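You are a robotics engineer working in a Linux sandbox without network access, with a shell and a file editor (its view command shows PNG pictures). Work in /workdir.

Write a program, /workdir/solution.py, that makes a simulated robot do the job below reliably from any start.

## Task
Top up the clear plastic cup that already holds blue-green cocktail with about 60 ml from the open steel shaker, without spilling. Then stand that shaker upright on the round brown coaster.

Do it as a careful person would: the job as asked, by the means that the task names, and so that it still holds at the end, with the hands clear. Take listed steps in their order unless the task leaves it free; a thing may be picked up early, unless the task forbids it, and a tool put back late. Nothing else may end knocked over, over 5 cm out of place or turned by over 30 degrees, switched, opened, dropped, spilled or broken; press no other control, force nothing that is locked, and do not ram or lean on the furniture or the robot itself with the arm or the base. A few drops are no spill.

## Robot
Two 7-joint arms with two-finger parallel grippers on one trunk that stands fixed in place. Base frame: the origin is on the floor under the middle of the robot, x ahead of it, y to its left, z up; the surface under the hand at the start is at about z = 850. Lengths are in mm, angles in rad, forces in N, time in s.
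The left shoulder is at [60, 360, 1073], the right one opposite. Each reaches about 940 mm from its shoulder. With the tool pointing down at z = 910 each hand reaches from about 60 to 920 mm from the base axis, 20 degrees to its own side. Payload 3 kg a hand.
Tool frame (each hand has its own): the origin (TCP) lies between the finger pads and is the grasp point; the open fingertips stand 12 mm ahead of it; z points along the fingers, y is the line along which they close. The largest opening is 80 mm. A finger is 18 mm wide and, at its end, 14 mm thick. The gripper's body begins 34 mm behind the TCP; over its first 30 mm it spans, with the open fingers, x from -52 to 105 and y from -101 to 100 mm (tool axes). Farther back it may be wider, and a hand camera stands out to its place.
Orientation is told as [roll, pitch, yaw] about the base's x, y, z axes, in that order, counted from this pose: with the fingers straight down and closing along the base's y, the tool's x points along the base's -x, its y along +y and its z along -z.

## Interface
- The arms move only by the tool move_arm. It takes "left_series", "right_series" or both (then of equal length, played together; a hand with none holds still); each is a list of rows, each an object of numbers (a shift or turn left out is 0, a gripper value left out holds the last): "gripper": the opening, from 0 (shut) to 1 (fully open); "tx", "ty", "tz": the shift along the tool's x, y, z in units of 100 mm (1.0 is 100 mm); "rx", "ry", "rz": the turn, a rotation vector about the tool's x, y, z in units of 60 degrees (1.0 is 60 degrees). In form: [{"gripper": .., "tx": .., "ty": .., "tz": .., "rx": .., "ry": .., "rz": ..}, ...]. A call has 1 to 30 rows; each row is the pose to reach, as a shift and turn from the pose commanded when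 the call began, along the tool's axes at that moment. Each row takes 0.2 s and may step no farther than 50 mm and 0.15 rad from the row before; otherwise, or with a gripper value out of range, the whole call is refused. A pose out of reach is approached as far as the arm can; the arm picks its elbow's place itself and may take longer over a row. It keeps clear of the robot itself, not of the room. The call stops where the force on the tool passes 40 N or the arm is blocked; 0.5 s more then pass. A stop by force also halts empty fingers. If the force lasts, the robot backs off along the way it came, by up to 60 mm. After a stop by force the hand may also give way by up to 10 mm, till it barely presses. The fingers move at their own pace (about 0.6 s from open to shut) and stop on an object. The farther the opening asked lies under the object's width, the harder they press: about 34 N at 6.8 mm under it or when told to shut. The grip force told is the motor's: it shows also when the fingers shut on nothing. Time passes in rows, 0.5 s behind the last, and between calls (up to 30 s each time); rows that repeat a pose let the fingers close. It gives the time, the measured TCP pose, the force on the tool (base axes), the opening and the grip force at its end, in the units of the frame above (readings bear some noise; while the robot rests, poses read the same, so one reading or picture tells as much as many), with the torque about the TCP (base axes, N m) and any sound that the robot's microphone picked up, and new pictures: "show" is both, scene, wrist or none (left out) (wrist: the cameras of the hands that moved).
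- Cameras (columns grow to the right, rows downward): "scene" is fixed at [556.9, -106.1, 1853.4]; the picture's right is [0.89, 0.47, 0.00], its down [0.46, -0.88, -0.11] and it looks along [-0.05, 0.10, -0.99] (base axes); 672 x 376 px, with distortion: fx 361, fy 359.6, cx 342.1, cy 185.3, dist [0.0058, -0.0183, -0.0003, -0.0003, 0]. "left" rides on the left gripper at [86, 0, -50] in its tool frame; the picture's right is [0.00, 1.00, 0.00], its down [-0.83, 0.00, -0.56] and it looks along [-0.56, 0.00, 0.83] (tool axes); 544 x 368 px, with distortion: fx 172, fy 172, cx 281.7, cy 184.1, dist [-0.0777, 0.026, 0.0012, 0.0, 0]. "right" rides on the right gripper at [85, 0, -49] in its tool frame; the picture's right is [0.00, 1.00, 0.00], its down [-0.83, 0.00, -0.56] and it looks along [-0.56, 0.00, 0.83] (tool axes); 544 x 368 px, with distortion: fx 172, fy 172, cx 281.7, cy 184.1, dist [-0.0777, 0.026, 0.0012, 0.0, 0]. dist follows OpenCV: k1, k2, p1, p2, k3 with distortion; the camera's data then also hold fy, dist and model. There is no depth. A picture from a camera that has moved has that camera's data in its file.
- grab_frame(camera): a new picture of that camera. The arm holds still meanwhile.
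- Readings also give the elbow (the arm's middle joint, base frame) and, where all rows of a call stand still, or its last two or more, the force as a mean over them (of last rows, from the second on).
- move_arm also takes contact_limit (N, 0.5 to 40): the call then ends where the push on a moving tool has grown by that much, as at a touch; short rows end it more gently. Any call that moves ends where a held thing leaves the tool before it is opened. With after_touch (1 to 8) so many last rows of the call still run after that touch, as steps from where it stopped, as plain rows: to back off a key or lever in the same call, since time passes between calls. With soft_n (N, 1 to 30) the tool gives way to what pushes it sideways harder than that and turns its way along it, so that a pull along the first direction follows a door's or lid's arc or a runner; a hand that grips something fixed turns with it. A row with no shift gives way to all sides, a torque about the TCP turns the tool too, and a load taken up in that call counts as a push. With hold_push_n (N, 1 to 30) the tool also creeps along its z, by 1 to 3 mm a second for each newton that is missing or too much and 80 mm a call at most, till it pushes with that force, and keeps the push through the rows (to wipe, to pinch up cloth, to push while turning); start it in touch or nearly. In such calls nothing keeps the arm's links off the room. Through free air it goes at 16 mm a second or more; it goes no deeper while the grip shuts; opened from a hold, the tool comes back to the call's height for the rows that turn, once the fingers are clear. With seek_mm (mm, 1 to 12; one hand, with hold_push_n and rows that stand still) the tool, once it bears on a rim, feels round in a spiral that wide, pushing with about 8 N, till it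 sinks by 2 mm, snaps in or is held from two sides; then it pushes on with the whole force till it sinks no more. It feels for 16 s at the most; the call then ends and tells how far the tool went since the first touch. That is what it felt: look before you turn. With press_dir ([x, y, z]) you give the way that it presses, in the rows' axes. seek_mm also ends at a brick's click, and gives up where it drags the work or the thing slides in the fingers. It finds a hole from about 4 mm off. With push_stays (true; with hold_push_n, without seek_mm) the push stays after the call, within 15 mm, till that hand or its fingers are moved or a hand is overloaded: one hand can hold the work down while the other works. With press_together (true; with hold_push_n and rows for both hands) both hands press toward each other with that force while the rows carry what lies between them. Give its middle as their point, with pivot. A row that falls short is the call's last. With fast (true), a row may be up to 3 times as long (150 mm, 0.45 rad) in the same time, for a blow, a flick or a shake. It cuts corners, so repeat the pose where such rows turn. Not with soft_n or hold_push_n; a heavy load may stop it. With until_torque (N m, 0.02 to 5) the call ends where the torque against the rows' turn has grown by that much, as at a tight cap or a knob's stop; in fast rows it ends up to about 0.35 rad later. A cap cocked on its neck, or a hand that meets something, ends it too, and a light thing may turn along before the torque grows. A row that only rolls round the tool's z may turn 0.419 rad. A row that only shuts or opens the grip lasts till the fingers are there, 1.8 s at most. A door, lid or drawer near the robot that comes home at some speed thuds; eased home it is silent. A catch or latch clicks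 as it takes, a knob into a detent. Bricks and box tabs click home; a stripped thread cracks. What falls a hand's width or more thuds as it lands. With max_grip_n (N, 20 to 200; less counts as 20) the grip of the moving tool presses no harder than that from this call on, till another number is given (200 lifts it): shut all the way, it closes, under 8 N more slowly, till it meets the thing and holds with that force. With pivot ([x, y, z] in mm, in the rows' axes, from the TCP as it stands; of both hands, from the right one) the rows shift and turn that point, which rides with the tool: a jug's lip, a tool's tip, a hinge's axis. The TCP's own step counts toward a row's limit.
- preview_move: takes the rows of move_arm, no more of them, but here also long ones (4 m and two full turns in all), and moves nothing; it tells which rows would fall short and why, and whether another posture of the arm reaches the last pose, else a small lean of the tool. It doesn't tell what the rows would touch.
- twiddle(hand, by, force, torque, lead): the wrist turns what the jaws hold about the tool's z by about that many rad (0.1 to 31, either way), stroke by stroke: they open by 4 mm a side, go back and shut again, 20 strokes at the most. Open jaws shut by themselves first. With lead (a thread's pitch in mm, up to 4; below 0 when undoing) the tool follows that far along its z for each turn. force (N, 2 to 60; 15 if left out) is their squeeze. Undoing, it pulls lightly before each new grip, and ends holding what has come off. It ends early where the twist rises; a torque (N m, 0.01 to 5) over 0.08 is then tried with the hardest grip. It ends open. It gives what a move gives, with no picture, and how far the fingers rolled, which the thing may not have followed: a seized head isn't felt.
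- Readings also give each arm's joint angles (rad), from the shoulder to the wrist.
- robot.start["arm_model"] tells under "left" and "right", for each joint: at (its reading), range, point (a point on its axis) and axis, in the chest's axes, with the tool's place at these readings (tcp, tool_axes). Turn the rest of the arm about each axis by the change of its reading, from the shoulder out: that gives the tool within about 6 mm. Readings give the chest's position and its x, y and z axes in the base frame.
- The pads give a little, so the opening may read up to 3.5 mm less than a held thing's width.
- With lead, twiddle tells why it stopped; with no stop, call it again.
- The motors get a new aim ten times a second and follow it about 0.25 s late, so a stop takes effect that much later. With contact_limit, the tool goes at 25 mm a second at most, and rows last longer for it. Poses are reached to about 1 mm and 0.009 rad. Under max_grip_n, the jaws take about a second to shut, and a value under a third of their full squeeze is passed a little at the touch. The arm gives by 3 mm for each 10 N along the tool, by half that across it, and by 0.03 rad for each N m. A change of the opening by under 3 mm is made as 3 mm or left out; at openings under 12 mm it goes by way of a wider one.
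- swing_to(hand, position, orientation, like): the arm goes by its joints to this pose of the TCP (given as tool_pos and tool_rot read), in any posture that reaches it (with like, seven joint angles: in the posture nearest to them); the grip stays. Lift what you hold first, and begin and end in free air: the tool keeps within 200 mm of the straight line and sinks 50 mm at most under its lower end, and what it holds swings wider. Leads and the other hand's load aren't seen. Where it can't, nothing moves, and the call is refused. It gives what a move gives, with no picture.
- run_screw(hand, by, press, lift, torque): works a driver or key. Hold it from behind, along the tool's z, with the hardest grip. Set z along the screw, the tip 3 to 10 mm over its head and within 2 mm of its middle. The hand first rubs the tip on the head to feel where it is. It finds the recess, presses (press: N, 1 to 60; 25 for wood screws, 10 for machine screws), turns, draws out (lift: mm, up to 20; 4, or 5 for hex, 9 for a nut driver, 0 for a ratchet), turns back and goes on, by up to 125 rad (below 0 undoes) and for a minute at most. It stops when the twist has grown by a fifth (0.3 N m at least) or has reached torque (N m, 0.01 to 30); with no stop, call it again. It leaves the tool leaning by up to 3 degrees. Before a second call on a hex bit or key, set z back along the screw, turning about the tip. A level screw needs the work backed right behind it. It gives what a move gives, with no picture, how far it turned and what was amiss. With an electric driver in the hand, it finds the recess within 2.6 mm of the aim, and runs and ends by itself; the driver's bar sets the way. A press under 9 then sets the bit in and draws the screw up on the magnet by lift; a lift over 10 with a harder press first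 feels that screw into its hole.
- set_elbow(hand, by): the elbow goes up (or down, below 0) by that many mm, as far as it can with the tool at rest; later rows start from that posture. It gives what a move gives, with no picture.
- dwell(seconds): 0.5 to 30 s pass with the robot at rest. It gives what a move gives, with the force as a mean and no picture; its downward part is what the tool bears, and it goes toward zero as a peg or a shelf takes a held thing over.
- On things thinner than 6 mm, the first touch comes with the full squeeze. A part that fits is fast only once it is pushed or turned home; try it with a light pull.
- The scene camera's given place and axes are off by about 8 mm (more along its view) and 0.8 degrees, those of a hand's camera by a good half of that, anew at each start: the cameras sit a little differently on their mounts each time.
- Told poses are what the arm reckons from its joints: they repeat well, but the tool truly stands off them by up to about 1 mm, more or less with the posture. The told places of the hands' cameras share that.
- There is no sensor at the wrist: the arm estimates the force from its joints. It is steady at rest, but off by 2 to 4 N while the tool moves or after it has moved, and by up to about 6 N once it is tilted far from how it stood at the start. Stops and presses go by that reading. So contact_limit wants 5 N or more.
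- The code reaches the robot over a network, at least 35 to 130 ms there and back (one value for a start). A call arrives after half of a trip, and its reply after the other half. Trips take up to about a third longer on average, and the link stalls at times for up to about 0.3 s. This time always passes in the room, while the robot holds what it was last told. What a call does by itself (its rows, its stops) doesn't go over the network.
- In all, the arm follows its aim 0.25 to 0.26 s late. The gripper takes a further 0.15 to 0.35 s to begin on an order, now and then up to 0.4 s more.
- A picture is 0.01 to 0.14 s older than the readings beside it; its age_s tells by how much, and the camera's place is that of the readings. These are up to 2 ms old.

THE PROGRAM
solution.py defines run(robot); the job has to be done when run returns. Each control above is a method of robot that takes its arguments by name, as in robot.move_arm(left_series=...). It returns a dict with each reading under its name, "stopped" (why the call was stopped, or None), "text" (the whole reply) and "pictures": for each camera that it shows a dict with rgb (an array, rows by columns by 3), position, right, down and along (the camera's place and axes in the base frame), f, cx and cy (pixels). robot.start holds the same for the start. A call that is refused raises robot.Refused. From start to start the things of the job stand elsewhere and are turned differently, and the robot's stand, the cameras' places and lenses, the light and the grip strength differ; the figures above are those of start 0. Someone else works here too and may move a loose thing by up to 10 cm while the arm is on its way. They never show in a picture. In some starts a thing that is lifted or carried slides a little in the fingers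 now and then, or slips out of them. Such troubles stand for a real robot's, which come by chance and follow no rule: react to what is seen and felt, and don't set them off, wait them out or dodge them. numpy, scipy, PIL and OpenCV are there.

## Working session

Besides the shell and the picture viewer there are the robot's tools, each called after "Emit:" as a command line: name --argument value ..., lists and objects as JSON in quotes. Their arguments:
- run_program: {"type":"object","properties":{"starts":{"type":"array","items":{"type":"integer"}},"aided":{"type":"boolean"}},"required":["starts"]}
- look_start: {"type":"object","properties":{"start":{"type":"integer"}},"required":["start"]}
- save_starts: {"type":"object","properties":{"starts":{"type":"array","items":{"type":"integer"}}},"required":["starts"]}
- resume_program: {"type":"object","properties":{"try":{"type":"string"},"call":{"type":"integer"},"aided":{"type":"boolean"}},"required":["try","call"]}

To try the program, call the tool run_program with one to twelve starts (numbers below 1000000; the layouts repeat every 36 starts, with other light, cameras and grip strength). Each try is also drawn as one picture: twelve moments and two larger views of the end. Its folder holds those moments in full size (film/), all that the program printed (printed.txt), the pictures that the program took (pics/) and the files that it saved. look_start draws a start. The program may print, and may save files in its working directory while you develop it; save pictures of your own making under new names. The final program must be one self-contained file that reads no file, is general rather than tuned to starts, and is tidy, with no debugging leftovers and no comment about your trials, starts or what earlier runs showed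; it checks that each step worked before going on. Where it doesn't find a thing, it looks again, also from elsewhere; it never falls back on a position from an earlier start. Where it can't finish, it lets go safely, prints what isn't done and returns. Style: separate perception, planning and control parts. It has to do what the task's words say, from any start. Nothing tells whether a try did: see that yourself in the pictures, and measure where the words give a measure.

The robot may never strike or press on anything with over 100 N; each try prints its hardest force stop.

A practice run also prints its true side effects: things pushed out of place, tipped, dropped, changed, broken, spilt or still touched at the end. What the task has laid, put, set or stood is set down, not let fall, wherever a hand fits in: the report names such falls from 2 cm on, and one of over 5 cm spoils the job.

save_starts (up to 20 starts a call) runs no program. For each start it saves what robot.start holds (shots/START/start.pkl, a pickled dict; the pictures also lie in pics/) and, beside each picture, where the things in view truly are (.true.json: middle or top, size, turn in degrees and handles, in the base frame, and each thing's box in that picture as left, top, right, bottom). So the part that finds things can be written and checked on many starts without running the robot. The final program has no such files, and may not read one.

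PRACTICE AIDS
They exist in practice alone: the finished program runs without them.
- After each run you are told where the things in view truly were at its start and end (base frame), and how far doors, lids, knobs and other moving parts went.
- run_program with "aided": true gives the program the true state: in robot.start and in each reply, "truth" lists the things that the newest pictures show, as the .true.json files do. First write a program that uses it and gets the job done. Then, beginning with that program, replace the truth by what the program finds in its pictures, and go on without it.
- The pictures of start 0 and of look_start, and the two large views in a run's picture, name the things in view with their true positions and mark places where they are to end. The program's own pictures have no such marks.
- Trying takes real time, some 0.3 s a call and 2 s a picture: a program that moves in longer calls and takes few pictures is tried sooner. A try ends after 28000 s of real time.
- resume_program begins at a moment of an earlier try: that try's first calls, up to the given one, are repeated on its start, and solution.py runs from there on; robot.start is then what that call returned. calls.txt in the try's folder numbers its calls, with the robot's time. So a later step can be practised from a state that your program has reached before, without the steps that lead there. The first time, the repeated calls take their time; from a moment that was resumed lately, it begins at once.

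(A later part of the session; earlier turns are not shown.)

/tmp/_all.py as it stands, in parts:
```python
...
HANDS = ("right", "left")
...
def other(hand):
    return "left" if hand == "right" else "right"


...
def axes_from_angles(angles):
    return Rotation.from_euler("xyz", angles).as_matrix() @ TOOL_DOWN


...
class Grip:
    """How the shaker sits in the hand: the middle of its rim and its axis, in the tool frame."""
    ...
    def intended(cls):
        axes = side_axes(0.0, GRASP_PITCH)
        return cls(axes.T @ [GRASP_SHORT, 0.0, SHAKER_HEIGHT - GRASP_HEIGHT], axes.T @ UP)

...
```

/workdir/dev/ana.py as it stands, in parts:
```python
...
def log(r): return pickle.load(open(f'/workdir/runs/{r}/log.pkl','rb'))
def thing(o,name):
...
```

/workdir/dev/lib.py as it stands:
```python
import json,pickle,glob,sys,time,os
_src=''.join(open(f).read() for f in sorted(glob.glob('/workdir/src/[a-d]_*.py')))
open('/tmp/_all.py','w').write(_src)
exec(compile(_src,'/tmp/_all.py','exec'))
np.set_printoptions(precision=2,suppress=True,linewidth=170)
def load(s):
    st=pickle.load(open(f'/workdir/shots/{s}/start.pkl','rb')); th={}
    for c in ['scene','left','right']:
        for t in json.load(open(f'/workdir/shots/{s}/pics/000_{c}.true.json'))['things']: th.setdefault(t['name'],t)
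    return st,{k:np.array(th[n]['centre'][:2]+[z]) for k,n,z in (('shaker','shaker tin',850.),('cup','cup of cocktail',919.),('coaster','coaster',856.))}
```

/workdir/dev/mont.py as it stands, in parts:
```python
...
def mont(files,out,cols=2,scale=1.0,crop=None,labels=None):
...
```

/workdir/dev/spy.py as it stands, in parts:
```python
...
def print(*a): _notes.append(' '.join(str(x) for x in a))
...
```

Emit:
run_program --starts '[6,7,8,9,10,12,13,14,15,16,17,18]' --aided true

```text
start 6: the program ran to its end; ended at 101 s after 94 calls; force stops 0; side effects: none; picture: runs/009_start6/film.png
truly, at the start (base frame, mm): shaker tin middle [896.0, -289.0, 920.0], turned 66.0 degrees; cup of cocktail middle [756.0, -202.0, 882.0], turned -90.0 degrees; coaster middle [669.0, 160.0, 853.0], turned 10.0 degrees; fifth lane button middle [508.0, -260.0, 853.0], slid to -0.0 (shut 0.0, open 3.0); fourth lane button middle [484.0, 44.0, 853.0], slid to -0.0 (shut 0.0, open 3.0); third lane button middle [488.0, 342.0, 853.0], slid to -0.0 (shut 0.0, open 3.0); sixth lane button middle [542.0, -555.0, 853.0], slid to -0.0 (shut 0.0, open 3.0)
truly, at the end (base frame, mm): shaker tin middle [668.0, 159.0, 926.0], turned 82.0 degrees; cup of cocktail middle [756.0, -202.0, 882.0], turned -90.0 degrees; coaster middle [669.0, 160.0, 853.0], turned 10.0 degrees; third lane button middle [488.0, 342.0, 853.0], slid to -0.0 (shut 0.0, open 3.0); sixth lane button middle [542.0, -555.0, 853.0], slid to -0.0 (shut 0.0, open 3.0); second lane button middle [524.0, 624.0, 853.0], slid to -0.0 (shut 0.0, open 3.0); fifth lane button middle [508.0, -260.0, 853.0], slid to -0.0 (shut 0.0, open 3.0)
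truly, parts that move: fifth lane button slides from 0 (shut) to 3 (open) mm: -0 at the start, -0 to -0 on the way, -0 at the end; fourth lane button slides from 0 (shut) to 3 (open) mm: -0 at the start, -0 to -0 on the way, -0 at the end; third lane button slides from 0 (shut) to 3 (open) mm: -0 at the start, -0 to -0 on the way, -0 at the end; sixth lane button slides from 0 (shut) to 3 (open) mm: -0 at the start, -0 to -0 on the way, -0 at the end; second lane button slides from 0 (shut) to 3 (open) mm: -0 at the start, -0 to -0 on the way, -0 at the end; fifth lane carriage slides from 0 (shut) to 674 (open) mm: 600 at the start, 600 to 600 on the way, 600 at the end; sixth lane carriage slides from 0 (shut) to 684 (open) mm: 0 at the start, 0 to 0 on the way, 0 at the end

start 7: the program ran to its end; ended at 102 s after 95 calls; force stops 0; side effects: none; picture: runs/009_start7/film.png
truly, at the start (base frame, mm): shaker tin middle [663.0, -87.0, 920.0], turned -62.0 degrees; cup of cocktail middle [706.0, -202.0, 882.0], turned -90.0 degrees; coaster middle [613.0, 462.0, 853.0], turned 135.0 degrees; third lane button middle [438.0, 342.0, 853.0], slid to -0.0 (shut 0.0, open 3.0); fifth lane carriage middle [684.0, -208.0, 843.0], slid to 600.0 (shut 0.0, open 674.0); fifth lane button middle [458.0, -260.0, 853.0], slid to -0.0 (shut 0.0, open 3.0); fourth lane button middle [434.0, 44.0, 853.0], slid to -0.0 (shut 0.0, open 3.0)
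truly, at the end (base frame, mm): shaker tin middle [609.0, 457.0, 926.0], turned -55.0 degrees; cup of cocktail middle [706.0, -202.0, 882.0], turned -90.0 degrees; coaster middle [613.0, 462.0, 853.0], turned 135.0 degrees; sixth lane button middle [492.0, -555.0, 853.0], slid to -0.0 (shut 0.0, open 3.0); third lane button middle [438.0, 342.0, 853.0], slid to -0.0 (shut 0.0, open 3.0); second lane button middle [474.0, 624.0, 853.0], slid to -0.0 (shut 0.0, open 3.0); fifth lane button middle [458.0, -260.0, 853.0], slid to -0.0 (shut 0.0, open 3.0)
truly, parts that move: third lane button slides from 0 (shut) to 3 (open) mm: -0 at the start, -0 to -0 on the way, -0 at the end; fifth lane carriage slides from 0 (shut) to 674 (open) mm: 600 at the start, 600 to 600 on the way, 600 at the end; fifth lane button slides from 0 (shut) to 3 (open) mm: -0 at the start, -0 to -0 on the way, -0 at the end; fourth lane button slides from 0 (shut) to 3 (open) mm: -0 at the start, -0 to -0 on the way, -0 at the end; sixth lane button slides from 0 (shut) to 3 (open) mm: -0 at the start, -0 to -0 on the way, -0 at the end; second lane button slides from 0 (shut) to 3 (open) mm: -0 at the start, -0 to -0 on the way, -0 at the end

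start 8: the program ran to its end; ended at 104 s after 96 calls; force stops 0; side effects: none; picture: runs/009_start8/film.png
truly, at the start (base frame, mm): shaker tin middle [820.0, -106.0, 920.0], turned -118.0 degrees; cup of cocktail middle [756.0, -252.0, 882.0], turned -90.0 degrees; coaster middle [598.0, 399.0, 853.0], turned -92.0 degrees; third lane button middle [488.0, 292.0, 853.0], slid to -0.0 (shut 0.0, open 3.0); fifth lane button middle [508.0, -310.0, 853.0], slid to -0.0 (shut 0.0, open 3.0); fourth lane button middle [484.0, -6.0, 853.0], slid to -0.0 (shut 0.0, open 3.0); fifth lane carriage middle [734.0, -258.0, 843.0], slid to 600.0 (shut 0.0, open 674.0); second lane button middle [524.0, 574.0, 853.0], slid to -0.0 (shut 0.0, open 3.0)
truly, at the end (base frame, mm): shaker tin middle [612.0, 392.0, 926.0], turned -116.0 degrees; cup of cocktail middle [756.0, -252.0, 882.0], turned -90.0 degrees; coaster middle [598.0, 399.0, 853.0], turned -92.0 degrees; second lane button middle [524.0, 574.0, 853.0], slid to -0.0 (shut 0.0, open 3.0); fifth lane button middle [508.0, -310.0, 853.0], slid to -0.0 (shut 0.0, open 3.0); sixth lane button middle [542.0, -605.0, 853.0], slid to -0.0 (shut 0.0, open 3.0); third lane button middle [488.0, 292.0, 853.0], slid to -0.0 (shut 0.0, open 3.0)
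truly, parts that move: third lane button slides from 0 (shut) to 3 (open) mm: -0 at the start, -0 to -0 on the way, -0 at the end; fifth lane button slides from 0 (shut) to 3 (open) mm: -0 at the start, -0 to -0 on the way, -0 at the end; fourth lane button slides from 0 (shut) to 3 (open) mm: -0 at the start, -0 to -0 on the way, -0 at the end; fifth lane carriage slides from 0 (shut) to 674 (open) mm: 600 at the start, 600 to 600 on the way, 600 at the end; second lane button slides from 0 (shut) to 3 (open) mm: -0 at the start, -0 to -0 on the way, -0 at the end; sixth lane button slides from 0 (shut) to 3 (open) mm: -0 at the start, -0 to -0 on the way, -0 at the end

start 9: the program ran to its end; ended at 89 s after 91 calls; force stops 0; side effects: none; picture: runs/009_start9/film.png
truly, at the start (base frame, mm): shaker tin middle [860.0, -18.0, 920.0], turned -19.0 degrees; cup of cocktail middle [706.0, -202.0, 882.0], turned -90.0 degrees; coaster middle [716.0, 247.0, 853.0], turned 120.0 degrees; fifth lane button middle [458.0, -260.0, 853.0], slid to -0.0 (shut 0.0, open 3.0); third lane button middle [438.0, 342.0, 853.0], slid to -0.0 (shut 0.0, open 3.0); fifth lane carriage middle [684.0, -208.0, 843.0], slid to 600.0 (shut 0.0, open 674.0); fourth lane button middle [434.0, 44.0, 853.0], slid to -0.0 (shut 0.0, open 3.0)
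truly, at the end (base frame, mm): shaker tin middle [711.0, 236.0, 926.0], turned -24.0 degrees; cup of cocktail middle [706.0, -202.0, 882.0], turned -90.0 degrees; coaster middle [716.0, 246.0, 853.0], turned 120.0 degrees; sixth lane button middle [492.0, -555.0, 853.0], slid to -0.0 (shut 0.0, open 3.0); third lane button middle [438.0, 342.0, 853.0], slid to -0.0 (shut 0.0, open 3.0); fifth lane button middle [458.0, -260.0, 853.0], slid to -0.0 (shut 0.0, open 3.0)
truly, parts that move: fifth lane button slides from 0 (shut) to 3 (open) mm: -0 at the start, -0 to -0 on the way, -0 at the end; third lane button slides from 0 (shut) to 3 (open) mm: -0 at the start, -0 to -0 on the way, -0 at the end; fifth lane carriage slides from 0 (shut) to 674 (open) mm: 600 at the start, 600 to 600 on the way, 600 at the end; fourth lane button slides from 0 (shut) to 3 (open) mm: -0 at the start, -0 to -0 on the way, -0 at the end; sixth lane button slides from 0 (shut) to 3 (open) mm: -0 at the start, -0 to -0 on the way, -0 at the end; second lane button slides from 0 (shut) to 3 (open) mm: -0 at the start, -0 to -0 on the way, -0 at the end; fourth lane carriage slides from 0 (shut) to 685 (open) mm: 0 at the start, 0 to 0 on the way, 0 at the end

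start 10: the program ran to its end; ended at 91 s after 94 calls; force stops 0; side effects: none; picture: runs/009_start10/film.png
truly, at the start (base frame, mm): shaker tin middle [581.0, -209.0, 920.0], turned 112.0 degrees; cup of cocktail middle [756.0, -252.0, 882.0], turned -90.0 degrees; coaster middle [730.0, 201.0, 853.0], turned 26.0 degrees; fifth lane button middle [508.0, -310.0, 853.0], slid to -0.0 (shut 0.0, open 3.0); third lane button middle [488.0, 292.0, 853.0], slid to -0.0 (shut 0.0, open 3.0); fourth lane button middle [484.0, -6.0, 853.0], slid to -0.0 (shut 0.0, open 3.0); sixth lane button middle [542.0, -605.0, 853.0], slid to -0.0 (shut 0.0, open 3.0); fifth lane carriage middle [734.0, -258.0, 843.0], slid to 600.0 (shut 0.0, open 674.0)
truly, at the end (base frame, mm): shaker tin middle [726.0, 206.0, 926.0], turned 156.0 degrees; cup of cocktail middle [756.0, -252.0, 882.0], turned -90.0 degrees; coaster middle [730.0, 201.0, 853.0], turned 26.0 degrees; second lane button middle [524.0, 574.0, 853.0], slid to -0.0 (shut 0.0, open 3.0); fifth lane button middle [508.0, -310.0, 853.0], slid to -0.0 (shut 0.0, open 3.0); sixth lane button middle [542.0, -605.0, 853.0], slid to -0.0 (shut 0.0, open 3.0); third lane button middle [488.0, 292.0, 853.0], slid to -0.0 (shut 0.0, open 3.0)
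truly, parts that move: fifth lane button slides from 0 (shut) to 3 (open) mm: -0 at the start, -0 to -0 on the way, -0 at the end; third lane button slides from 0 (shut) to 3 (open) mm: -0 at the start, -0 to -0 on the way, -0 at the end; fourth lane button slides from 0 (shut) to 3 (open) mm: -0 at the start, -0 to -0 on the way, -0 at the end; sixth lane button slides from 0 (shut) to 3 (open) mm: -0 at the start, -0 to -0 on the way, -0 at the end; fifth lane carriage slides from 0 (shut) to 674 (open) mm: 600 at the start, 600 to 600 on the way, 600 at the end; second lane button slides from 0 (shut) to 3 (open) mm: -0 at the start, -0 to -0 on the way, -0 at the end

start 12: the program ran to its end; ended at 95 s after 95 calls; force stops 0; side effects: none; picture: runs/009_start12/film.png
truly, at the start (base frame, mm): shaker tin middle [596.0, -134.0, 920.0], turned 149.0 degrees; cup of cocktail middle [656.0, -252.0, 882.0], turned -90.0 degrees; coaster middle [431.0, 164.0, 853.0], turned 86.0 degrees; fifth lane carriage middle [634.0, -258.0, 843.0], slid to 600.0 (shut 0.0, open 674.0); fifth lane button middle [408.0, -310.0, 853.0], slid to -0.0 (shut 0.0, open 3.0)
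truly, at the end (base frame, mm): shaker tin middle [427.0, 157.0, 926.0], turned 133.0 degrees; cup of cocktail middle [656.0, -252.0, 882.0], turned -90.0 degrees; coaster middle [431.0, 164.0, 853.0], turned 86.0 degrees; sixth lane button middle [442.0, -605.0, 853.0], slid to -0.0 (shut 0.0, open 3.0); fifth lane button middle [408.0, -310.0, 853.0], slid to -0.0 (shut 0.0, open 3.0); third lane button middle [388.0, 292.0, 853.0], slid to -0.0 (shut 0.0, open 3.0)
truly, parts that move: fifth lane carriage slides from 0 (shut) to 674 (open) mm: 600 at the start, 600 to 600 on the way, 600 at the end; fifth lane button slides from 0 (shut) to 3 (open) mm: -0 at the start, -0 to -0 on the way, -0 at the end; sixth lane button slides from 0 (shut) to 3 (open) mm: -0 at the start, -0 to -0 on the way, -0 at the end; second lane button slides from 0 (shut) to 3 (open) mm: -0 at the start, -0 to -0 on the way, -0 at the end; third lane button slides from 0 (shut) to 3 (open) mm: -0 at the start, -0 to -0 on the way, -0 at the end; fourth lane button slides from 0 (shut) to 3 (open) mm: -0 at the start, -0 to -0 on the way, -0 at the end

start 13: the program ran to its end; ended at 96 s after 94 calls; force stops 0; side effects: none; picture: runs/009_start13/film.png
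truly, at the start (base frame, mm): shaker tin middle [555.0, -147.0, 920.0], turned -118.0 degrees; cup of cocktail middle [706.0, -302.0, 882.0], turned -90.0 degrees; coaster middle [884.0, 161.0, 853.0], turned 83.0 degrees; third lane button middle [438.0, 242.0, 853.0], slid to -0.0 (shut 0.0, open 3.0); fifth lane button middle [458.0, -360.0, 853.0], slid to -0.0 (shut 0.0, open 3.0); fourth lane button middle [434.0, -56.0, 853.0], slid to -0.0 (shut 0.0, open 3.0); fifth lane carriage middle [684.0, -308.0, 843.0], slid to 600.0 (shut 0.0, open 674.0)
truly, at the end (base frame, mm): shaker tin middle [868.0, 162.0, 926.0], turned -105.0 degrees; cup of cocktail middle [706.0, -302.0, 882.0], turned -90.0 degrees; coaster middle [884.0, 161.0, 853.0], turned 83.0 degrees; second lane button middle [474.0, 524.0, 853.0], slid to -0.0 (shut 0.0, open 3.0); fifth lane button middle [458.0, -360.0, 853.0], slid to -0.0 (shut 0.0, open 3.0); sixth lane button middle [492.0, -655.0, 853.0], slid to -0.0 (shut 0.0, open 3.0); third lane button middle [438.0, 242.0, 853.0], slid to -0.0 (shut 0.0, open 3.0)
truly, parts that move: third lane button slides from 0 (shut) to 3 (open) mm: -0 at the start, -0 to -0 on the way, -0 at the end; fifth lane button slides from 0 (shut) to 3 (open) mm: -0 at the start, -0 to -0 on the way, -0 at the end; fourth lane button slides from 0 (shut) to 3 (open) mm: -0 at the start, -0 to -0 on the way, -0 at the end; fifth lane carriage slides from 0 (shut) to 674 (open) mm: 600 at the start, 600 to 600 on the way, 600 at the end; sixth lane button slides from 0 (shut) to 3 (open) mm: -0 at the start, -0 to -0 on the way, -0 at the end; second lane button slides from 0 (shut) to 3 (open) mm: -0 at the start, -0 to -0 on the way, -0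 at the end; fourth lane carriage slides from 0 (shut) to 685 (open) mm: 0 at the start, 0 to 0 on the way, 0 at the end; third lane carriage slides from 0 (shut) to 671 (open) mm: 0 at the start, 0 to 0 on the way, 0 at the end

start 14: the program ran to its end; ended at 93 s after 90 calls; force stops 0; side effects: none; picture: runs/009_start14/film.png
truly, at the start (base frame, mm): shaker tin middle [452.0, -148.0, 920.0], turned -155.0 degrees; cup of cocktail middle [706.0, -252.0, 882.0], turned -90.0 degrees; coaster middle [738.0, 174.0, 853.0], turned 168.0 degrees; third lane button middle [438.0, 292.0, 853.0], slid to -0.0 (shut 0.0, open 3.0); fifth lane carriage middle [684.0, -258.0, 843.0], slid to 600.0 (shut 0.0, open 674.0); fifth lane button middle [458.0, -310.0, 853.0], slid to -0.0 (shut 0.0, open 3.0); fourth lane button middle [434.0, -6.0, 853.0], slid to -0.0 (shut 0.0, open 3.0)
truly, at the end (base frame, mm): shaker tin middle [719.0, 169.0, 926.0], turned -130.0 degrees; cup of cocktail middle [706.0, -252.0, 882.0], turned -90.0 degrees; coaster middle [738.0, 174.0, 853.0], turned 168.0 degrees; second lane button middle [474.0, 574.0, 853.0], slid to -0.0 (shut 0.0, open 3.0); sixth lane button middle [492.0, -605.0, 853.0], slid to -0.0 (shut 0.0, open 3.0); fifth lane button middle [458.0, -310.0, 853.0], slid to -0.0 (shut 0.0, open 3.0); third lane button middle [438.0, 292.0, 853.0], slid to -0.0 (shut 0.0, open 3.0)
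truly, parts that move: third lane button slides from 0 (shut) to 3 (open) mm: -0 at the start, -0 to -0 on the way, -0 at the end; fifth lane carriage slides from 0 (shut) to 674 (open) mm: 600 at the start, 600 to 600 on the way, 600 at the end; fifth lane button slides from 0 (shut) to 3 (open) mm: -0 at the start, -0 to -0 on the way, -0 at the end; fourth lane button slides from 0 (shut) to 3 (open) mm: -0 at the start, -0 to -0 on the way, -0 at the end; sixth lane button slides from 0 (shut) to 3 (open) mm: -0 at the start, -0 to -0 on the way, -0 at the end; second lane button slides from 0 (shut) to 3 (open) mm: -0 at the start, -0 to -0 on the way, -0 at the end

start 15: the program ran to its end; ended at 101 s after 90 calls; force stops 0; side effects: coaster was pushed out of place; picture: runs/009_start15/film.png
truly, at the start (base frame, mm): shaker tin middle [559.0, -122.0, 920.0], turned -177.0 degrees; cup of cocktail middle [706.0, -252.0, 882.0], turned -90.0 degrees; coaster middle [534.0, 146.0, 853.0], turned -146.0 degrees; fifth lane carriage middle [684.0, -258.0, 843.0], slid to 600.0 (shut 0.0, open 674.0); fifth lane button middle [458.0, -310.0, 853.0], slid to -0.0 (shut 0.0, open 3.0); fourth lane button middle [434.0, -6.0, 853.0], slid to -0.0 (shut 0.0, open 3.0); third lane button middle [438.0, 292.0, 853.0], slid to -0.0 (shut 0.0, open 3.0)
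truly, at the end (base frame, mm): shaker tin middle [529.0, 136.0, 920.0], turned -178.0 degrees; cup of cocktail middle [706.0, -252.0, 882.0], turned -90.0 degrees; coaster middle [490.0, 212.0, 853.0], turned -157.0 degrees; second lane button middle [474.0, 574.0, 853.0], slid to -0.0 (shut 0.0, open 3.0); sixth lane button middle [492.0, -605.0, 853.0], slid to -0.0 (shut 0.0, open 3.0); fifth lane button middle [458.0, -310.0, 853.0], slid to -0.0 (shut 0.0, open 3.0); third lane button middle [438.0, 292.0, 853.0], slid to -0.0 (shut 0.0, open 3.0)
truly, parts that move: fifth lane carriage slides from 0 (shut) to 674 (open) mm: 600 at the start, 600 to 600 on the way, 600 at the end; fifth lane button slides from 0 (shut) to 3 (open) mm: -0 at the start, -0 to -0 on the way, -0 at the end; fourth lane button slides from 0 (shut) to 3 (open) mm: -0 at the start, -0 to -0 on the way, -0 at the end; third lane button slides from 0 (shut) to 3 (open) mm: -0 at the start, -0 to -0 on the way, -0 at the end; sixth lane button slides from 0 (shut) to 3 (open) mm: -0 at the start, -0 to -0 on the way, -0 at the end; second lane button slides from 0 (shut) to 3 (open) mm: -0 at the start, -0 to -0 on the way, -0 at the end

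start 16: the program ran to its end; ended at 99 s after 94 calls; force stops 0; side effects: none; picture: runs/009_start16/film.png
truly, at the start (base frame, mm): shaker tin middle [494.0, -215.0, 920.0], turned -74.0 degrees; cup of cocktail middle [706.0, -252.0, 882.0], turned -90.0 degrees; coaster middle [737.0, 129.0, 853.0], turned -99.0 degrees; fifth lane button middle [458.0, -310.0, 853.0], slid to -0.0 (shut 0.0, open 3.0); fourth lane button middle [434.0, -6.0, 853.0], slid to -0.0 (shut 0.0, open 3.0); fifth lane carriage middle [684.0, -258.0, 843.0], slid to 600.0 (shut 0.0, open 674.0); third lane button middle [438.0, 292.0, 853.0], slid to -0.0 (shut 0.0, open 3.0)
truly, at the end (base frame, mm): shaker tin middle [737.0, 118.0, 926.0], turned -61.0 degrees; cup of cocktail middle [706.0, -252.0, 882.0], turned -90.0 degrees; coaster middle [737.0, 129.0, 853.0], turned -99.0 degrees; sixth lane button middle [492.0, -605.0, 853.0], slid to -0.0 (shut 0.0, open 3.0); fifth lane button middle [458.0, -310.0, 853.0], slid to -0.0 (shut 0.0, open 3.0); third lane button middle [438.0, 292.0, 853.0], slid to -0.0 (shut 0.0, open 3.0)
truly, parts that move: fifth lane button slides from 0 (shut) to 3 (open) mm: -0 at the start, -0 to -0 on the way, -0 at the end; fourth lane button slides from 0 (shut) to 3 (open) mm: -0 at the start, -0 to -0 on the way, -0 at the end; fifth lane carriage slides from 0 (shut) to 674 (open) mm: 600 at the start, 600 to 600 on the way, 600 at the end; third lane button slides from 0 (shut) to 3 (open) mm: -0 at the start, -0 to -0 on the way, -0 at the end; sixth lane button slides from 0 (shut) to 3 (open) mm: -0 at the start, -0 to -0 on the way, -0 at the end; second lane button slides from 0 (shut) to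 3 (open) mm: -0 at the start, -0 to -0 on the way, -0 at the end

start 17: the program ran to its end; ended at 88 s after 86 calls; force stops 0; side effects: none; picture: runs/009_start17/film.png
truly, at the start (base frame, mm): shaker tin middle [645.0, -93.0, 920.0], turned -76.0 degrees; cup of cocktail middle [656.0, -202.0, 882.0], turned -90.0 degrees; coaster middle [935.0, 239.0, 853.0], turned -135.0 degrees; fourth lane button middle [384.0, 44.0, 853.0], slid to -0.0 (shut 0.0, open 3.0); third lane button middle [388.0, 342.0, 853.0], slid to -0.0 (shut 0.0, open 3.0); fifth lane carriage middle [634.0, -208.0, 843.0], slid to 600.0 (shut 0.0, open 674.0); fifth lane button middle [408.0, -260.0, 853.0], slid to -0.0 (shut 0.0, open 3.0)
truly, at the end (base frame, mm): shaker tin middle [960.0, 254.0, 926.0], turned -47.0 degrees; cup of cocktail middle [656.0, -202.0, 882.0], turned -90.0 degrees; coaster middle [935.0, 239.0, 853.0], turned -135.0 degrees; sixth lane button middle [442.0, -555.0, 853.0], slid to -0.0 (shut 0.0, open 3.0); third lane button middle [388.0, 342.0, 853.0], slid to -0.0 (shut 0.0, open 3.0); fifth lane button middle [408.0, -260.0, 853.0], slid to -0.0 (shut 0.0, open 3.0)
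truly, parts that move: fourth lane button slides from 0 (shut) to 3 (open) mm: -0 at the start, -0 to -0 on the way, -0 at the end; third lane button slides from 0 (shut) to 3 (open) mm: -0 at the start, -0 to -0 on the way, -0 at the end; fifth lane carriage slides from 0 (shut) to 674 (open) mm: 600 at the start, 600 to 600 on the way, 600 at the end; fifth lane button slides from 0 (shut) to 3 (open) mm: -0 at the start, -0 to -0 on the way, -0 at the end; sixth lane button slides from 0 (shut) to 3 (open) mm: -0 at the start, -0 to -0 on the way, -0 at the end; second lane button slides from 0 (shut) to 3 (open) mm: -0 at the start, -0 to -0 on the way, -0 at the end; fourth lane carriage slides from 0 (shut) to 685 (open) mm: 0 at the start, 0 to 0 on the way, 0 at the end; third lane carriage slides from 0 (shut) to 671 (open) mm: 0 at the start, 0 to 0 on the way, 0 at the end

start 18: the program ran to its end; ended at 98 s after 94 calls; force stops 0; side effects: none; picture: runs/009_start18/film.png
truly, at the start (base frame, mm): shaker tin middle [378.0, -34.0, 920.0], turned 27.0 degrees; cup of cocktail middle [656.0, -202.0, 882.0], turned -90.0 degrees; coaster middle [439.0, 463.0, 853.0], turned 101.0 degrees; third lane button middle [388.0, 342.0, 853.0], slid to -0.0 (shut 0.0, open 3.0); fifth lane carriage middle [634.0, -208.0, 843.0], slid to 600.0 (shut 0.0, open 674.0); fifth lane button middle [408.0, -260.0, 853.0], slid to -0.0 (shut 0.0, open 3.0); second lane button middle [424.0, 624.0, 853.0], slid to -0.0 (shut 0.0, open 3.0)
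truly, at the end (base frame, mm): shaker tin middle [459.0, 469.0, 926.0], turned 55.0 degrees; cup of cocktail middle [656.0, -202.0, 882.0], turned -90.0 degrees; coaster middle [439.0, 463.0, 853.0], turned 101.0 degrees; sixth lane button middle [442.0, -555.0, 853.0], slid to -0.0 (shut 0.0, open 3.0); third lane button middle [388.0, 342.0, 853.0], slid to -0.0 (shut 0.0, open 3.0); fifth lane button middle [408.0, -260.0, 853.0], slid to -0.0 (shut 0.0, open 3.0)
truly, parts that move: third lane button slides from 0 (shut) to 3 (open) mm: -0 at the start, -0 to -0 on the way, -0 at the end; fifth lane carriage slides from 0 (shut) to 674 (open) mm: 600 at the start, 600 to 600 on the way, 600 at the end; fifth lane button slides from 0 (shut) to 3 (open) mm: -0 at the start, -0 to -0 on the way, -0 at the end; second lane button slides from 0 (shut) to 3 (open) mm: -0 at the start, -0 to -0 on the way, -0 at the end; sixth lane button slides from 0 (shut) to 3 (open) mm: -0 at the start, -0 to -0 on the way, -0 at the end; fourth lane button slides from 0 (shut) to 3 (open) mm: -0 at the start, -0 to -0 on the way, -0 at the end
```

```bash
cd /workdir; cat > dev/ev.py <<'E'
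import sys; sys.path.insert(0,'/workdir/dev')
from ana import *
def events(r):
    L=log(r); st={}; held=None; lastc=None; last={}
    for i,(n,kw,o) in enumerate(L):
        st.update(o); t=thing(o,'shaker tin')
        h=[h for h in HANDS if st[h+'_finger_gap']<79.3 or st[h+'_finger_force']>10]
        h=h[0] if h else None
        for nm in ('coaster','cup of cocktail','shaker tin'):
            q=thing(o,nm)
            if q and not (nm=='shaker tin' and (h or held)):
                c=np.array(q['centre'])
                if nm in last and np.linalg.norm(c-last[nm])>2.5: print('  MOVED',nm,i,n,st['time'],last[nm],c,q.get('tilt'),'L',st['left_tool_pos'],'R',st['right_tool_pos'])
            if q: last[nm]=np.array(q['centre'])
        if h and t:
            tcp=np.array(st[h+'_tool_pos']); R=axes_from_angles(st[h+'_tool_rot']); c=(np.array(t['centre'])-tcp)@R
            nom=np.degrees(np.arccos(np.clip((R@Grip.intended().axis)[2],-1,1)))
            if held is None or np.linalg.norm(c-lastc)>2.6 or abs(st[h+'_finger_gap']-lastg)>0.25 or abs(t['tilt']-nom-lastt)>1.6:
                print('  ','GRASP' if held is None else 'slip',h,i,st['time'],'c',c.round(1),'gap',st[h+'_finger_gap'],st[h+'_finger_force'],'tilt',t['tilt'],round(nom),'z',t['centre'][2]); lastc=c; lastg=st[h+'_finger_gap']; lastt=t['tilt']-nom
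        held=h if t or not h else held
if __name__=='__main__':
  for r in sys.argv[1:]:
    print(r); events(r)
E
python3 dev/ev.py $(cd runs; ls -d 009_* | sort -V); for s in 6 7 8 9 10 12 13 14 15 16 17 18; do echo -n "$s: "; grep '^t ' runs/009_start$s/notes.txt | awk '$6>3{printf "%s:%s ",$4,$6}'; grep '^end' runs/009_start$s/notes.txt | awk '{print $NF}'; done
```

```text
009_start6
   GRASP right 15 19.5 c [14.2  0.2  6.9] gap 76.6 27.8 tilt 0 0 z 920.0
009_start7
   GRASP left 15 24.8 c [13.6  0.1  5. ] gap 76.3 44.9 tilt 0 0 z 920.0
009_start8
   GRASP left 15 20.7 c [14.2  0.1  6. ] gap 75.6 42.1 tilt 0 0 z 920.0
   slip left 26 34.1 c [14.8  0.1  7.2] gap 74.9 38.7 tilt 5 5 z 952.0
   slip left 86 85.5 c [16.6  0.4  8.2] gap 74.5 37.3 tilt 1 0 z 952.0
009_start9
   GRASP left 15 19.8 c [13.9  0.6  5.9] gap 75.3 42.9 tilt 0 0 z 920.0
009_start10
   GRASP right 15 21.2 c [14.3  0.4  4.7] gap 76.0 39.0 tilt 0 0 z 920.0
009_start12
   GRASP left 15 24.2 c [13.8  0.3  5.3] gap 75.0 32.3 tilt 0 0 z 920.0
   slip left 66 60.5 c [14.4  0.9  5.6] gap 74.7 31.6 tilt 86 86 z 971.0
009_start13
   GRASP left 15 23.6 c [13.2  1.   7.1] gap 76.0 32.1 tilt 0 0 z 920.0
009_start14
   GRASP left 15 25.3 c [14.2  0.5  6.6] gap 75.1 44.7 tilt 0 0 z 920.0
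009_start15
   GRASP left 15 27.5 c [13.5 -0.   5.8] gap 75.3 40.2 tilt 0 0 z 920.0
   slip left 17 29.1 c [20.1  0.1  6.3] gap 74.5 37.2 tilt 3 0 z 952.0
   slip left 22 36.5 c [-13.9   1.    6.2] gap 78.8 39.9 tilt 4 0 z 922.0
   slip left 28 43.8 c [-13.6   0.2   7. ] gap 78.8 40.1 tilt 14 12 z 926.0
   slip left 53 61.5 c [-10.2   0.1   9.2] gap 78.4 38.3 tilt 77 77 z 957.0
   slip left 61 65.5 c [-10.7  -0.4   8.8] gap 78.0 37.8 tilt 82 82 z 963.0
   slip left 72 75.5 c [-10.6   0.8   8.7] gap 78.0 38.2 tilt 2 0 z 924.0
  MOVED coaster 81 move_arm 87.6 [534. 146. 853.] [520. 166. 853.] 0 L [562.7, 100.2, 935.4] R [400.2, -470.2, 1230.3]
  MOVED coaster 82 move_arm 89.6 [520. 166. 853.] [492. 210. 853.] 0 L [528.0, 144.4, 935.6] R [400.1, -470.2, 1230.2]
   slip left 84 90.8 c [-6.8  0.4  8.6] gap 77.6 35.9 tilt 0 1 z 920.0
   slip left 85 92.4 c [-4.5  0.6  8.4] gap 77.2 34.5 tilt 0 0 z 920.0
009_start16
   GRASP left 15 25.2 c [14.1  0.2  5.7] gap 75.9 26.0 tilt 0 0 z 920.0
009_start17
   GRASP left 15 22.9 c [14.5 -0.   6.8] gap 74.9 27.0 tilt 0 0 z 920.0
   slip left 20 28.3 c [15.  -0.2  7.7] gap 74.9 26.2 tilt 2 0 z 951.0
   slip left 29 38.7 c [20.1  0.3  8.6] gap 74.4 24.8 tilt 40 38 z 952.0
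   slip left 66 60.5 c [22.4  0.2  8.8] gap 73.9 24.3 tilt 12 7 z 959.0
009_start18
   GRASP left 15 24.9 c [14.4  0.7  5.3] gap 75.1 25.0 tilt 0 0 z 920.0
   slip left 23 34.5 c [15.5  0.3  7. ] gap 74.8 24.2 tilt 4 0 z 951.0
   slip left 31 43.4 c [16.1 -0.1  5.9] gap 74.8 23.6 tilt 28 26 z 955.0
   slip left 56 58.3 c [20.9  0.   8.9] gap 74.0 22.5 tilt 81 78 z 963.0
   slip left 73 69.3 c [22.6 -0.5  9. ] gap 73.8 21.8 tilt 6 0 z 958.0
   slip left 79 75.2 c [26.   0.2 10.4] gap 73.5 21.0 tilt 8 0 z 962.0
   slip left 83 80.6 c [27.   0.3 11. ] gap 73.3 20.0 tilt 11 0 z 962.0
   slip left 85 83.9 c [28.7  0.3 11.5] gap 73.1 25.1 tilt 14 0 z 963.0
6: 77.5:12.2 78.7:21.2 79.9:31.4 81.1:39.9 82.3:49.6 83.5:55.7 65.45947717900488
7: 80.0:13.0 81.2:21.8 82.4:35.6 83.6:42.6 84.8:50.7 86.0:57.7 65.35425944928046
8: 77.5:4.6 78.7:12.4 79.9:21.5 81.1:31.5 82.3:40.9 83.5:48.6 84.7:57.4 64.6482622235147
9: 77.5:6.5 78.7:17.1 79.9:27.6 81.1:38.1 82.3:48.4 83.5:57.2 66.33035741095662
10: 80.0:10.6 81.2:19.4 82.4:30.9 83.6:41.0 84.8:47.9 86.0:57.2 64.63535515798694
12: 80.0:7.3 81.2:20.1 82.4:29.7 83.6:38.3 84.8:47.4 86.0:55.1 62.252504888597194
13: 77.5:4.2 78.7:12.3 79.9:24.8 81.1:33.1 82.3:43.1 83.5:52.5 60.49431149231822
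14: 80.0:10.5 81.2:23.8 82.4:33.0 83.6:41.2 84.8:51.5 59.39783265515129
15: 77.5:14.7 78.7:23.9 79.9:32.1 81.1:41.9 82.3:50.6 83.5:61.0 69.77763869857874
16: 78.7:13.2 79.9:23.1 81.1:32.5 82.3:41.3 83.5:48.7 84.7:58.9 67.89235889647685
17: 75.0:7.1 76.2:19.6 77.4:27.5 78.6:35.8 79.8:50.0 57.5008086180299
18: 77.5:8.3 78.7:28.9 79.9:38.5 81.1:48.0 82.3:56.4 65.50399187672515
```

```bash
cd /workdir; python3 - <<'E'
import sys; sys.path.insert(0,'/workdir/dev')
from ana import *
ims=[];labs=[]
for s in (6,7,8,9,10,12,13,14,15,16,17,18):
    L=log(f'009_start{s}'); p=L[16][2]['pictures']; c=list(p)[0]; ims.append(p[c]['rgb'][...,::-1].copy()); labs.append(f'{s}')
L=log('009_start18')
for i in (23,31,73,79,83):
    p=L[i][2].get('pictures')
    if p: c=list(p)[0]; ims.append(p[c]['rgb'][...,::-1].copy()); labs.append(f'18:{i}')
L=log('009_start17')
for i in (29,66,70):
    p=L[i][2].get('pictures')
    if p: c=list(p)[0]; ims.append(p[c]['rgb'][...,::-1].copy()); labs.append(f'17:{i}')
mont(ims,'/tmp/a.png',4,.75,labels=labs)
E
```

```text
(no output)
```

View /tmp/a.png

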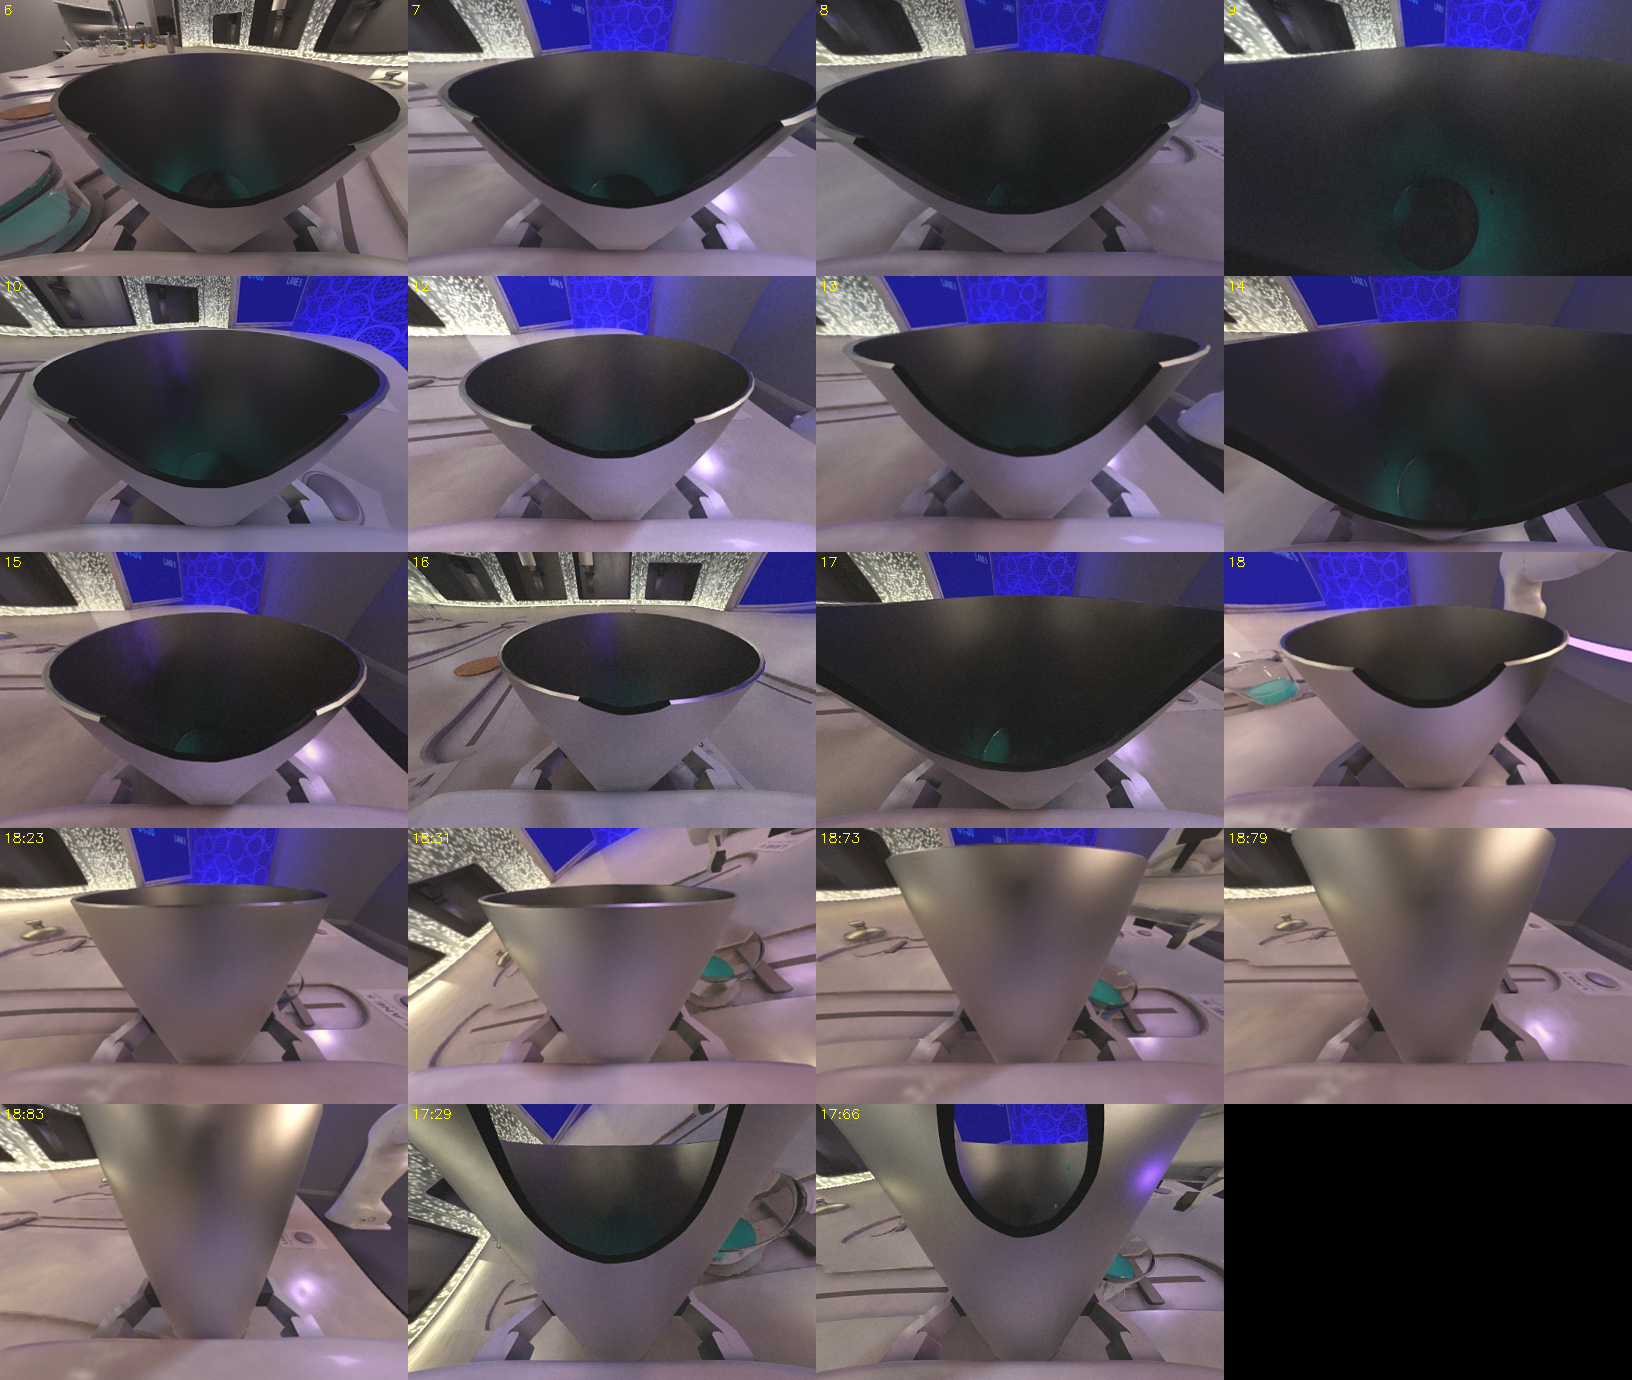

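```bash
cd /workdir; python3 - <<'E'
import sys; sys.path.insert(0,'/workdir/dev')
from ana import *
ims=[];labs=[]
for s in (6,7,13,15,17,18):
    L=log(f'009_start{s}'); h=list(L[16][2]['pictures'])[0]; w=other(h)
    idx=[i for i,(n,kw,o) in enumerate(L) if i>17 and n=='grab_frame' and kw['camera']==w]
    for i in (idx[0],idx[1],idx[2],idx[-4]):
        ims.append(L[i][2]['pictures'][w]['rgb'][...,::-1].copy()); labs.append(f'{s}:{i}')
mont(ims,'/tmp/a.png',4,.75,labels=labs)
# static retention of the shaker
def keep(t,r0=33.8,r1=41.8,H=138):
    t=np.radians(t); h=np.linspace(0,H,2000); r=r0+(r1-r0)*h/H
    # water line passes lip: x (toward lip) >= x0(h)
    x0=r1-(H-h)/np.tan(t); c=np.clip(x0/r,-1,1); return np.trapezoid(r*r*(np.arccos(c)-c*np.sqrt(1-c*c)),h)/1e3
print([(t,round(keep(t),1)) for t in range(68,92,2)])
E
```

```text
[(68, np.float64(173.1)), (70, np.float64(147.5)), (72, np.float64(123.0)), (74, np.float64(99.6)), (76, np.float64(77.7)), (78, np.float64(57.5)), (80, np.float64(39.2)), (82, np.float64(23.2)), (84, np.float64(10.2)), (86, np.float64(1.3)), (88, np.float64(0.0)), (90, np.float64(0.0))]
```

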